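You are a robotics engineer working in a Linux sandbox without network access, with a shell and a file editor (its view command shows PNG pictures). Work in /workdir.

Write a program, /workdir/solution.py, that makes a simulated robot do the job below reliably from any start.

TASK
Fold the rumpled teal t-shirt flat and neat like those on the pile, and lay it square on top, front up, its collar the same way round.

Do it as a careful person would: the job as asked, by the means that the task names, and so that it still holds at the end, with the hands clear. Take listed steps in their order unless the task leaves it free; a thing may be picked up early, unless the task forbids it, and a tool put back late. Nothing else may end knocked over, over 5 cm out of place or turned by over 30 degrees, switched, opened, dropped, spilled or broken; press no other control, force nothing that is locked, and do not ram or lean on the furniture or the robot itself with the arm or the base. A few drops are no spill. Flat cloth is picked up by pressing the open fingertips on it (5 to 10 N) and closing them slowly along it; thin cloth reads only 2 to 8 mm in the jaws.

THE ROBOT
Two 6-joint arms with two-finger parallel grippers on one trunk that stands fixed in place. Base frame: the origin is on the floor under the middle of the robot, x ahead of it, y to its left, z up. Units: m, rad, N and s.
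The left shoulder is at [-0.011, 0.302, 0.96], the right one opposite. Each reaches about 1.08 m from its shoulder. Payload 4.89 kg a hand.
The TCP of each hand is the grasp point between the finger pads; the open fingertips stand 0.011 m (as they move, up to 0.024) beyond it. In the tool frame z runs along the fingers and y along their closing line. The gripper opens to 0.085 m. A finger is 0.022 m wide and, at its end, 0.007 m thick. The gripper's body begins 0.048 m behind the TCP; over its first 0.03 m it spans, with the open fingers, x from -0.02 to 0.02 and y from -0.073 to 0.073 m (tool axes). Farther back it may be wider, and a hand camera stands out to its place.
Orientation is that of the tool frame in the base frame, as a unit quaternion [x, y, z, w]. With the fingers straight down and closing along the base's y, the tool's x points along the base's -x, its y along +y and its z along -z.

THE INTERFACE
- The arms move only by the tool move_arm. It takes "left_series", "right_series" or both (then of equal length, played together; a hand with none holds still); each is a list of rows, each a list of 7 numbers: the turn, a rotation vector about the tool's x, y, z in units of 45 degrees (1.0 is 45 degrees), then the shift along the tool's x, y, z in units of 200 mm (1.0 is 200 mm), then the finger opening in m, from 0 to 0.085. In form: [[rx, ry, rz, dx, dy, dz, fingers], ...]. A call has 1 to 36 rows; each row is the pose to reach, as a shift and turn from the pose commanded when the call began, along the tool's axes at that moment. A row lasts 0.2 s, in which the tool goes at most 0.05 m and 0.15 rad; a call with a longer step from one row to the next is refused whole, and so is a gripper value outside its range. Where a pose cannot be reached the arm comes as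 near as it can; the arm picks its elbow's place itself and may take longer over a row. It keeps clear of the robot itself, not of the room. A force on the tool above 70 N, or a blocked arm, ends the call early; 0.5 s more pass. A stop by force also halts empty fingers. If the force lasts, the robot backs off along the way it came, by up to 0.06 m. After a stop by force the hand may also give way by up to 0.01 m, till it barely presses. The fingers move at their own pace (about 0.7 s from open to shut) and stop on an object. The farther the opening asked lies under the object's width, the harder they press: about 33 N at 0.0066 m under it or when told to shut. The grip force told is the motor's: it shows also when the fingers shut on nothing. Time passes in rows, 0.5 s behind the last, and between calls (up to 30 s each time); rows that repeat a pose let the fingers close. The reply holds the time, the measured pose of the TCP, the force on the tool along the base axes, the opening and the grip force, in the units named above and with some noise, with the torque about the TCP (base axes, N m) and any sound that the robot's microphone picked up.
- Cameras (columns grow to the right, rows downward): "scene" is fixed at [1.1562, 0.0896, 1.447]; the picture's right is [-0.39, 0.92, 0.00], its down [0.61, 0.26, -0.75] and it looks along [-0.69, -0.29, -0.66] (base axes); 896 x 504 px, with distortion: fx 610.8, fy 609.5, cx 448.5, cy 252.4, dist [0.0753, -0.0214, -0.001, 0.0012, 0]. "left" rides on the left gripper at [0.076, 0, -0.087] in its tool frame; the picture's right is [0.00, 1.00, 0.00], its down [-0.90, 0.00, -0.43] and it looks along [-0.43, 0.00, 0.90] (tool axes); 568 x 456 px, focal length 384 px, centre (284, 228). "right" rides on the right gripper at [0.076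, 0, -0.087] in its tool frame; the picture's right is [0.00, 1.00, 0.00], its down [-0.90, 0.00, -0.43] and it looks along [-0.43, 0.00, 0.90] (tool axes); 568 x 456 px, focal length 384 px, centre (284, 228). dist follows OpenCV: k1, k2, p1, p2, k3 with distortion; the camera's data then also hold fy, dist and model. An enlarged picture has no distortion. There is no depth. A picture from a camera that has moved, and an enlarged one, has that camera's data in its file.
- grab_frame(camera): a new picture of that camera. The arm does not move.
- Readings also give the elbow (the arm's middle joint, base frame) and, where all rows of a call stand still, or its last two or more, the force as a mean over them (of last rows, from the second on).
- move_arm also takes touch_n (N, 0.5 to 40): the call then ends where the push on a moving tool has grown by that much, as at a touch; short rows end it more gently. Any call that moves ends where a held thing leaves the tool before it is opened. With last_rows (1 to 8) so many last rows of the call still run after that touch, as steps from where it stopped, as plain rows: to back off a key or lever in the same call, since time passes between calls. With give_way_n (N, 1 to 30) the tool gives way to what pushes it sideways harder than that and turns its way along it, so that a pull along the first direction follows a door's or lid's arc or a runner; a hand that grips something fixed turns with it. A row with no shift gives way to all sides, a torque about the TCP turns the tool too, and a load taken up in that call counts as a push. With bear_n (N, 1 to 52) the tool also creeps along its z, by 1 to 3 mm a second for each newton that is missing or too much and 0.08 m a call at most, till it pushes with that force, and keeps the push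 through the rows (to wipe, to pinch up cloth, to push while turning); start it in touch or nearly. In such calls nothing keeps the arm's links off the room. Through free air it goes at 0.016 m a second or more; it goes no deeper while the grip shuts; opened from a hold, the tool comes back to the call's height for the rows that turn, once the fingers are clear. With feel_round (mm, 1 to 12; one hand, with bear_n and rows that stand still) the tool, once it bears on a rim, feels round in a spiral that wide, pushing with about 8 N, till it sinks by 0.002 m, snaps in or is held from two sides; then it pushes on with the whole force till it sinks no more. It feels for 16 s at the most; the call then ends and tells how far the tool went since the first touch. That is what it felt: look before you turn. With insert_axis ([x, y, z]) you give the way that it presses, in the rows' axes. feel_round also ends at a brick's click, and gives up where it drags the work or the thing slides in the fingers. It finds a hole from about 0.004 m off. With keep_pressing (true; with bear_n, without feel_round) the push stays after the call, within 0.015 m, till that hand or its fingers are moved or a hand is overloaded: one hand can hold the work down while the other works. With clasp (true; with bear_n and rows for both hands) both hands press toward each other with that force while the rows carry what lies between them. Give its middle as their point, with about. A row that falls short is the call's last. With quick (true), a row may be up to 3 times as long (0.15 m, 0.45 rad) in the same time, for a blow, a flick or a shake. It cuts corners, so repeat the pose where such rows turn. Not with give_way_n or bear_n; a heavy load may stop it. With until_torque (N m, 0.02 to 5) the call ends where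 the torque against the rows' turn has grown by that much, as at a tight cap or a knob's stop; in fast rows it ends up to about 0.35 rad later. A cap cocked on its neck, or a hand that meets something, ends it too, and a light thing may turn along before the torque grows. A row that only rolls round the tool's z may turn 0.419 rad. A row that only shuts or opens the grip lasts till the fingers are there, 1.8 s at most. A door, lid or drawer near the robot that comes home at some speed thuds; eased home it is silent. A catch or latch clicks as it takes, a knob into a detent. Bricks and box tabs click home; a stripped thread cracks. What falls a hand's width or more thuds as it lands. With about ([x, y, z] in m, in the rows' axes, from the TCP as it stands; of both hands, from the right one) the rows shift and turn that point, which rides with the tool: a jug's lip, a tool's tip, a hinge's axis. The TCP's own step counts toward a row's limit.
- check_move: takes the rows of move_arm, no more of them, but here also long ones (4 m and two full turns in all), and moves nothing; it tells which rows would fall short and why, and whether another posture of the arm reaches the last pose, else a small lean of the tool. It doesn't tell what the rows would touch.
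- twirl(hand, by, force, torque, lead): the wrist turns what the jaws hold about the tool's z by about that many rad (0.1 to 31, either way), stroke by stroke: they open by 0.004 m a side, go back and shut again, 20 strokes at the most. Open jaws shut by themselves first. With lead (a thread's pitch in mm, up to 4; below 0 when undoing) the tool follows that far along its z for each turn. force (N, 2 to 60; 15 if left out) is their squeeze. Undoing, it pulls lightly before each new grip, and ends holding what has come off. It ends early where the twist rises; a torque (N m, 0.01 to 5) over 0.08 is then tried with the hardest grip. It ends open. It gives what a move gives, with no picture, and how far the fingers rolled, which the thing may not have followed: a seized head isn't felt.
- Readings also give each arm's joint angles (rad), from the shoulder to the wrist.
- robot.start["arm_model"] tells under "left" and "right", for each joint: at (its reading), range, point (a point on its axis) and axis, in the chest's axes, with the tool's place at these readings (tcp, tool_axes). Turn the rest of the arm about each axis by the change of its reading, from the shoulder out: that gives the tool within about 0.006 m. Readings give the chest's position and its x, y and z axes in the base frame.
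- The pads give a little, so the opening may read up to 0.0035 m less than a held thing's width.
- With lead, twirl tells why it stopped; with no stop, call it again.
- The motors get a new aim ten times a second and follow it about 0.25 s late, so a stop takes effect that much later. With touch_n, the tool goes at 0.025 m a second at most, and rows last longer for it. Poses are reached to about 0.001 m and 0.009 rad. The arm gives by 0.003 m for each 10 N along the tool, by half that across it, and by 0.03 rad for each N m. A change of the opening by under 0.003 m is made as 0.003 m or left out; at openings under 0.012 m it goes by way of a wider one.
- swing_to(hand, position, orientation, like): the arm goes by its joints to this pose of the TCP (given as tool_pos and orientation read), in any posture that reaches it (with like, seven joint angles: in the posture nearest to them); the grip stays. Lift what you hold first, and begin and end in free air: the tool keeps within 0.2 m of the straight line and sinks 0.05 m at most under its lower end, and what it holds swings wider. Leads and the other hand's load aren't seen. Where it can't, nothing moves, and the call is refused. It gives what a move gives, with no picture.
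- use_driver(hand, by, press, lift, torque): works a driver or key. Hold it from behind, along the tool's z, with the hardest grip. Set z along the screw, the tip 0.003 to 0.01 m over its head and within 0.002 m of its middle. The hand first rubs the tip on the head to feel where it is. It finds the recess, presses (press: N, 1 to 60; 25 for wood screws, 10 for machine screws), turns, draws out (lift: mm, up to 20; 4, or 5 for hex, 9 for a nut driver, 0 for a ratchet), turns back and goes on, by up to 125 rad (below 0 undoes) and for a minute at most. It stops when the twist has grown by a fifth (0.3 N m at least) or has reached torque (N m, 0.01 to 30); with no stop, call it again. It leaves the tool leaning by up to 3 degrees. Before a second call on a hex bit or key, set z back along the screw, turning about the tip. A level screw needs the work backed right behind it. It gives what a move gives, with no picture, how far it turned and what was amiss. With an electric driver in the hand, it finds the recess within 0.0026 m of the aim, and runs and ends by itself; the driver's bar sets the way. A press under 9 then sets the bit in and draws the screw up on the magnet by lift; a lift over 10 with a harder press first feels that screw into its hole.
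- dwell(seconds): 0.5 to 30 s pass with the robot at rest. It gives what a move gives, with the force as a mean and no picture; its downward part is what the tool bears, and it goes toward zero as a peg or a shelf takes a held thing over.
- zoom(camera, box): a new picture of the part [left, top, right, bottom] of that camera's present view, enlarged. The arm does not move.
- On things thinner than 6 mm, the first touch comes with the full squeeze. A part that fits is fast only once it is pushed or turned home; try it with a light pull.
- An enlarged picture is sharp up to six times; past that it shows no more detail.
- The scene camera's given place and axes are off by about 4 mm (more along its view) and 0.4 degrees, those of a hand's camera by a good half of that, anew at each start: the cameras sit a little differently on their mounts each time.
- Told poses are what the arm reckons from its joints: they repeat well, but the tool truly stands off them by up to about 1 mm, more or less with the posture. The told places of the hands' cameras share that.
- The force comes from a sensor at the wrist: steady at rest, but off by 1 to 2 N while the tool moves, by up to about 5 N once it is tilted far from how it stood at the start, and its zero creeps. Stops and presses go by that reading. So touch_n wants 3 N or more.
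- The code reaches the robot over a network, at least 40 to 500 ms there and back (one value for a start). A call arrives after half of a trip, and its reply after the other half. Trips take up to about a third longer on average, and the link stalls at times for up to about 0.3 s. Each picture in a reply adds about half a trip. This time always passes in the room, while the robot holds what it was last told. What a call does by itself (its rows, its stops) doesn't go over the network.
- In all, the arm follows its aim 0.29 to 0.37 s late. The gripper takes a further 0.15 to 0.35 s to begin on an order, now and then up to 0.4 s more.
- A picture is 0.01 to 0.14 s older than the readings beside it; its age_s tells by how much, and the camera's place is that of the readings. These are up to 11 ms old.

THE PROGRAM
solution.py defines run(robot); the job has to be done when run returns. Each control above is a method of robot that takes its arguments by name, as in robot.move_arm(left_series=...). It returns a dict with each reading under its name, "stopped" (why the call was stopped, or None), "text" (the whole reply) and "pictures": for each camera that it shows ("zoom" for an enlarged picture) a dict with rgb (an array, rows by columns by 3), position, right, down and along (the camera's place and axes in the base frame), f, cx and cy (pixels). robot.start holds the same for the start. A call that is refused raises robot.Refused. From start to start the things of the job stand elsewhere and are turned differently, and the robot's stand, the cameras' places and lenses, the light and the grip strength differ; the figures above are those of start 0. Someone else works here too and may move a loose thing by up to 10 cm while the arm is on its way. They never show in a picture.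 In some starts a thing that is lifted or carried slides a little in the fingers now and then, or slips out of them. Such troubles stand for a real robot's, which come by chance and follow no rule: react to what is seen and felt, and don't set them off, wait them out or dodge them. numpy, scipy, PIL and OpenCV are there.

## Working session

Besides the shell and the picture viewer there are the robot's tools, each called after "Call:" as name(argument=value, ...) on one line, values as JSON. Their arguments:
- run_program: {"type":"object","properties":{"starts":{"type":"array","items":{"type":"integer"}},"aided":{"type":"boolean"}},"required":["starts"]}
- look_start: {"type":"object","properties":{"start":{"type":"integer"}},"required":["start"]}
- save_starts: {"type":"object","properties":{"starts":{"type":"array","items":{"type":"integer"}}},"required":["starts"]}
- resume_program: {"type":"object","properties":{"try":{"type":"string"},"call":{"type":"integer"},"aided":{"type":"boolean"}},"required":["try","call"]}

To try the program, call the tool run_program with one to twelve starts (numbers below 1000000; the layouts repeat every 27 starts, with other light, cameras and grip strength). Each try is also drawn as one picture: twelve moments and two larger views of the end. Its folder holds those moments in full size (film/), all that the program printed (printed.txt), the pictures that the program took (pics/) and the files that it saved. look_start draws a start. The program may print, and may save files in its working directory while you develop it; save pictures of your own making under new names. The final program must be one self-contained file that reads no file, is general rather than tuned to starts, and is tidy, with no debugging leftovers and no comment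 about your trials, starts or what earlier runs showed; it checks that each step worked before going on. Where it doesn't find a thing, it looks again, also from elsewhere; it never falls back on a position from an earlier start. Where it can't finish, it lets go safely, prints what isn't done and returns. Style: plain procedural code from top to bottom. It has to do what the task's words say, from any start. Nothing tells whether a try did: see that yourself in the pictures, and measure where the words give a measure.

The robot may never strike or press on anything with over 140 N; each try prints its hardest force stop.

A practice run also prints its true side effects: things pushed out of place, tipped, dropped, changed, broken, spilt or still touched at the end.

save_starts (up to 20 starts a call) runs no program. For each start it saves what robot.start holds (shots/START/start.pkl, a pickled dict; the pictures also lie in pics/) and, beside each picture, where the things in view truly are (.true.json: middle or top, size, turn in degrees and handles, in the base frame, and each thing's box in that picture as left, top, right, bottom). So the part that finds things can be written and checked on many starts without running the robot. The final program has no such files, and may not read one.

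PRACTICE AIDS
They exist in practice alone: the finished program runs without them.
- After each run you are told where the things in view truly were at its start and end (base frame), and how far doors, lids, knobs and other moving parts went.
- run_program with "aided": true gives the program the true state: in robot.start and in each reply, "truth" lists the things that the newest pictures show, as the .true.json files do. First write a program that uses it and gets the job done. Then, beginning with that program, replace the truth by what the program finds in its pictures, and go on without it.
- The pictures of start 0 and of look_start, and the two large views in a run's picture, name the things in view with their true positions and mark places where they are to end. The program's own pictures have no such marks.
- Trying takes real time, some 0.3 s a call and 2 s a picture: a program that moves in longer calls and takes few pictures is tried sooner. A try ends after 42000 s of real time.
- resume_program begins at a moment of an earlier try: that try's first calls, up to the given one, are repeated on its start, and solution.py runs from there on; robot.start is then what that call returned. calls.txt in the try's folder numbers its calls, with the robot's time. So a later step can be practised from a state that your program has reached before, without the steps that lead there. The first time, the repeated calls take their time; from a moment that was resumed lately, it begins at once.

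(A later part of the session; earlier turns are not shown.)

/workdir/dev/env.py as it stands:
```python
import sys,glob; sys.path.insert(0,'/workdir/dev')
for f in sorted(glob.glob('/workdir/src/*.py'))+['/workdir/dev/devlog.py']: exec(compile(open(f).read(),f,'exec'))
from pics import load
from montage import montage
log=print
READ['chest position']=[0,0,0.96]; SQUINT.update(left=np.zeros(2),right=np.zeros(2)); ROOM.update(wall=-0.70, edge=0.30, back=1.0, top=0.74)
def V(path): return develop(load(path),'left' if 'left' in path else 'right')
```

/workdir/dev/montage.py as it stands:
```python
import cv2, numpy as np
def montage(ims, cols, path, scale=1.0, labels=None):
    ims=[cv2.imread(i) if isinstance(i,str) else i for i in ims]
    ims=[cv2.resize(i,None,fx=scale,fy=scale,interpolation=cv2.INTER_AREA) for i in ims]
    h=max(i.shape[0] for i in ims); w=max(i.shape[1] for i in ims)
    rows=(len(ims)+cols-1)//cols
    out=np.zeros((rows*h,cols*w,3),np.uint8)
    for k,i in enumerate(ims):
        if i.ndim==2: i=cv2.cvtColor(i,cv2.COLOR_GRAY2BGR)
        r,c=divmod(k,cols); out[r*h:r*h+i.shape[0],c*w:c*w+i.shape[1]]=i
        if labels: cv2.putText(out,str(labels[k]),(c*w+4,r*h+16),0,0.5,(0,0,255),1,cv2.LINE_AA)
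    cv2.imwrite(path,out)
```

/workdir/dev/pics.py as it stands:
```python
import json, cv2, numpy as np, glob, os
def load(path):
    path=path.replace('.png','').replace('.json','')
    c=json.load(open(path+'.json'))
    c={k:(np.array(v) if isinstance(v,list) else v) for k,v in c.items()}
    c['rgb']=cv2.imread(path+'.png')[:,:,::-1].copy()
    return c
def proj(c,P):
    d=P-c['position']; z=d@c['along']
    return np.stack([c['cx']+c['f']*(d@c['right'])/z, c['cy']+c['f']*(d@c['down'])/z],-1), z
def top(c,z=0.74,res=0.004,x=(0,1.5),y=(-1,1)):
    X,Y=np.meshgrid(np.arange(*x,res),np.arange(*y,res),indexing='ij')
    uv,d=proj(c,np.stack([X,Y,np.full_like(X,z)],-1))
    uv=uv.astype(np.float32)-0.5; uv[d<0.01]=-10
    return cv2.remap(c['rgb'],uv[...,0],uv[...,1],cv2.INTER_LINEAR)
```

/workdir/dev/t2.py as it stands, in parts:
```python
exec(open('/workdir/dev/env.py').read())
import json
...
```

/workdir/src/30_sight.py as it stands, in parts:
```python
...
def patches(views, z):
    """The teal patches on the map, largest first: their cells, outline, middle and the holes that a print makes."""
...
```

View /workdir/view/a.png

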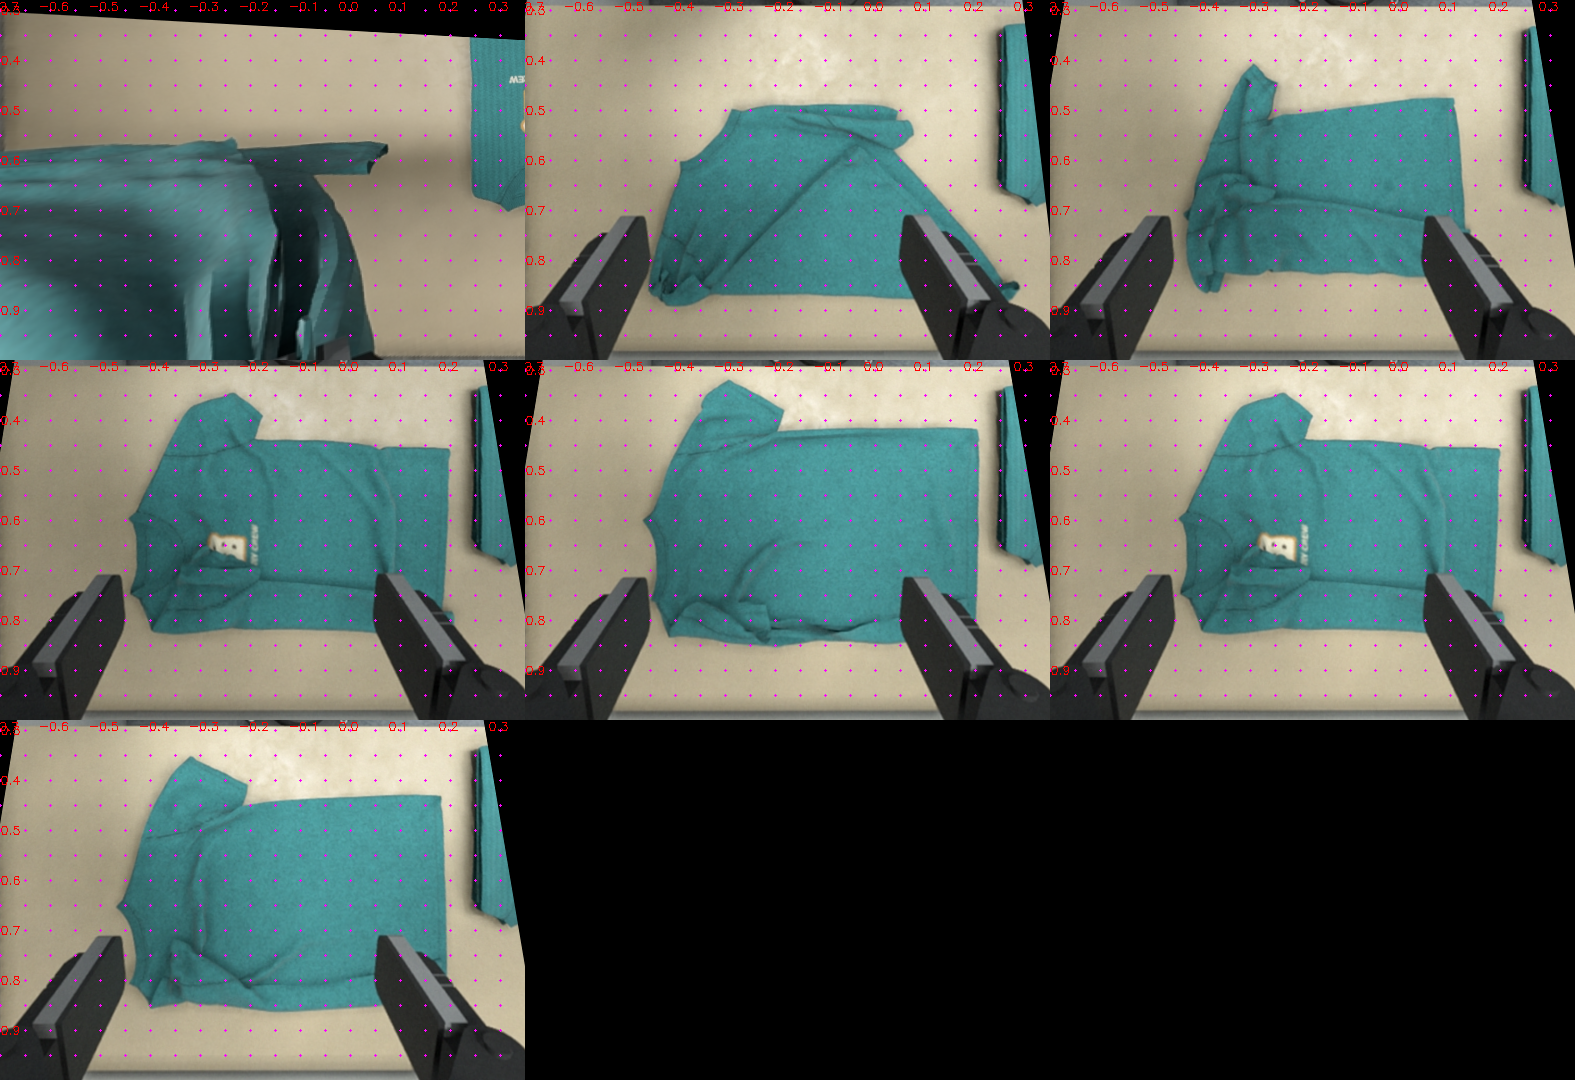

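```bash
cd /workdir && cat > dev/t3.py <<'EOF'
exec(open('/workdir/dev/env.py').read())
import json
for f,z in [('runs/012_start3/pics/050_right.png',.743),('runs/010_start3/pics/050_right.png',.743),(sorted(glob.glob('runs/023_start3/pics/*right.png'))[0],.743),('runs/017_start4/pics/006_left.png',.777)]:
    p=patches([V(f)],z)[0]
    P=cv2.approxPolyDP(p['outline'].astype(np.float32),0.003,True)[:,0]
    print(f,p['area']); print(P.T)
th={}
for f in glob.glob('shots/*/pics/*.true.json'):
    for t in json.load(open(f))['things']: th[t['name']]=(f,{k:v for k,v in t.items() if k in('centre','middle','top','size','top_z')})
for k,v in th.items(): print(k,v)
EOF
python3 dev/t3.py
```

```text
runs/012_start3/pics/050_right.png 0.21056
[[ 0.636  0.658  0.688  0.688  0.81   0.842  0.842  0.828  0.82   0.816  0.814  0.82   0.824  0.684  0.68   0.492  0.482  0.476  0.466  0.456  0.44   0.418  0.344  0.344  0.364  0.438  0.498  0.614]
 [-0.468 -0.454 -0.446 -0.41  -0.418 -0.416 -0.376 -0.308 -0.19  -0.186 -0.086 -0.056  0.016  0.01   0.198  0.212  0.168  0.102 -0.192 -0.196 -0.186 -0.18  -0.296 -0.304 -0.324 -0.37  -0.402 -0.446]]
runs/010_start3/pics/050_right.png 0.245478
[[ 0.598  0.646  0.686  0.69   0.812  0.83   0.83   0.842  0.848  0.844  0.838  0.838  0.844  0.688  0.686  0.426  0.42   0.418  0.424  0.418  0.382  0.352  0.322  0.354  0.382  0.434  0.5    0.578]
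 [-0.46  -0.438 -0.436 -0.408 -0.416 -0.41  -0.356 -0.294 -0.21  -0.152 -0.13  -0.044  0.02   0.012  0.202  0.204  0.2   -0.092 -0.196 -0.198 -0.186 -0.232 -0.296 -0.34  -0.346 -0.382 -0.416 -0.44 ]]
runs/023_start3/pics/037_right.png 0.26614
[[ 0.33   0.352  0.474  0.496  0.526  0.554  0.598  0.644  0.658  0.67   0.672  0.764  0.862  0.884  0.884  0.876  0.87   0.862  0.844  0.832  0.814  0.81   0.672  0.668  0.454  0.388  0.356  0.37
   0.35   0.344  0.34   0.324  0.308  0.302  0.302  0.312]
 [-0.346 -0.368 -0.422 -0.44  -0.428 -0.426 -0.428 -0.442 -0.424 -0.418 -0.378 -0.382 -0.332 -0.314 -0.294 -0.27  -0.264 -0.264 -0.244 -0.212 -0.182  0.046  0.038  0.186  0.188  0.184  0.176  0.098
   0.044 -0.182 -0.196 -0.184 -0.184 -0.21  -0.278 -0.318]]Traceback (most recent call last):
  File "/workdir/dev/t3.py", line 4, in <module>
    p=patches([V(f)],z)[0]
               ~^^^
  File "<string>", line 7, in V
  File "/workdir/dev/pics.py", line 4, in load
    c=json.load(open(path+'.json'))
                ~~~~^^^^^^^^^^^^^^
FileNotFoundError: [Errno 2] No such file or directory: 'runs/017_start4/pics/006_left.json'
```

```bash
cd /workdir && cat > dev/t3.py <<'EOF'
exec(open('/workdir/dev/env.py').read())
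import json
p=patches([V(sorted(glob.glob('runs/017_start4/pics/*left.png'))[2])],0.777)[0]
print(cv2.approxPolyDP(p['outline'].astype(np.float32),0.0025,True)[:,0].T)
th={}
for f in glob.glob('shots/*/pics/*.true.json'):
    for t in json.load(open(f))['things']: th[t['name']]=(f[:9],{k:v for k,v in t.items() if k in('centre','middle','top','size','top_z')})
for k,v in th.items(): print(k,v)
EOF
python3 dev/t3.py; python3 -c "
import cv2
a=cv2.imread('runs/020_start3/film.png'); print(a.shape); h=a.shape[0]; cv2.imwrite('view/a.png',cv2.resize(a[int(h*0.55):],None,fx=0.75,fy=0.75,interpolation=cv2.INTER_AREA))"
```

```text
[[0.44  0.436 0.434 0.438 0.442 0.446 0.732 0.748 0.758 0.766 0.78  0.772 0.764 0.764 0.77  0.778 0.776 0.758 0.754 0.746 0.734 0.62  0.56  0.458]
 [0.604 0.594 0.506 0.386 0.354 0.348 0.35  0.352 0.362 0.396 0.414 0.434 0.476 0.506 0.534 0.55  0.558 0.578 0.604 0.618 0.622 0.618 0.61  0.614]]
rumpled teal t-shirt ('shots/28/', {'centre': [0.752, -0.239, 0.783], 'top_z': 0.905})
(1000, 1280, 3)
```

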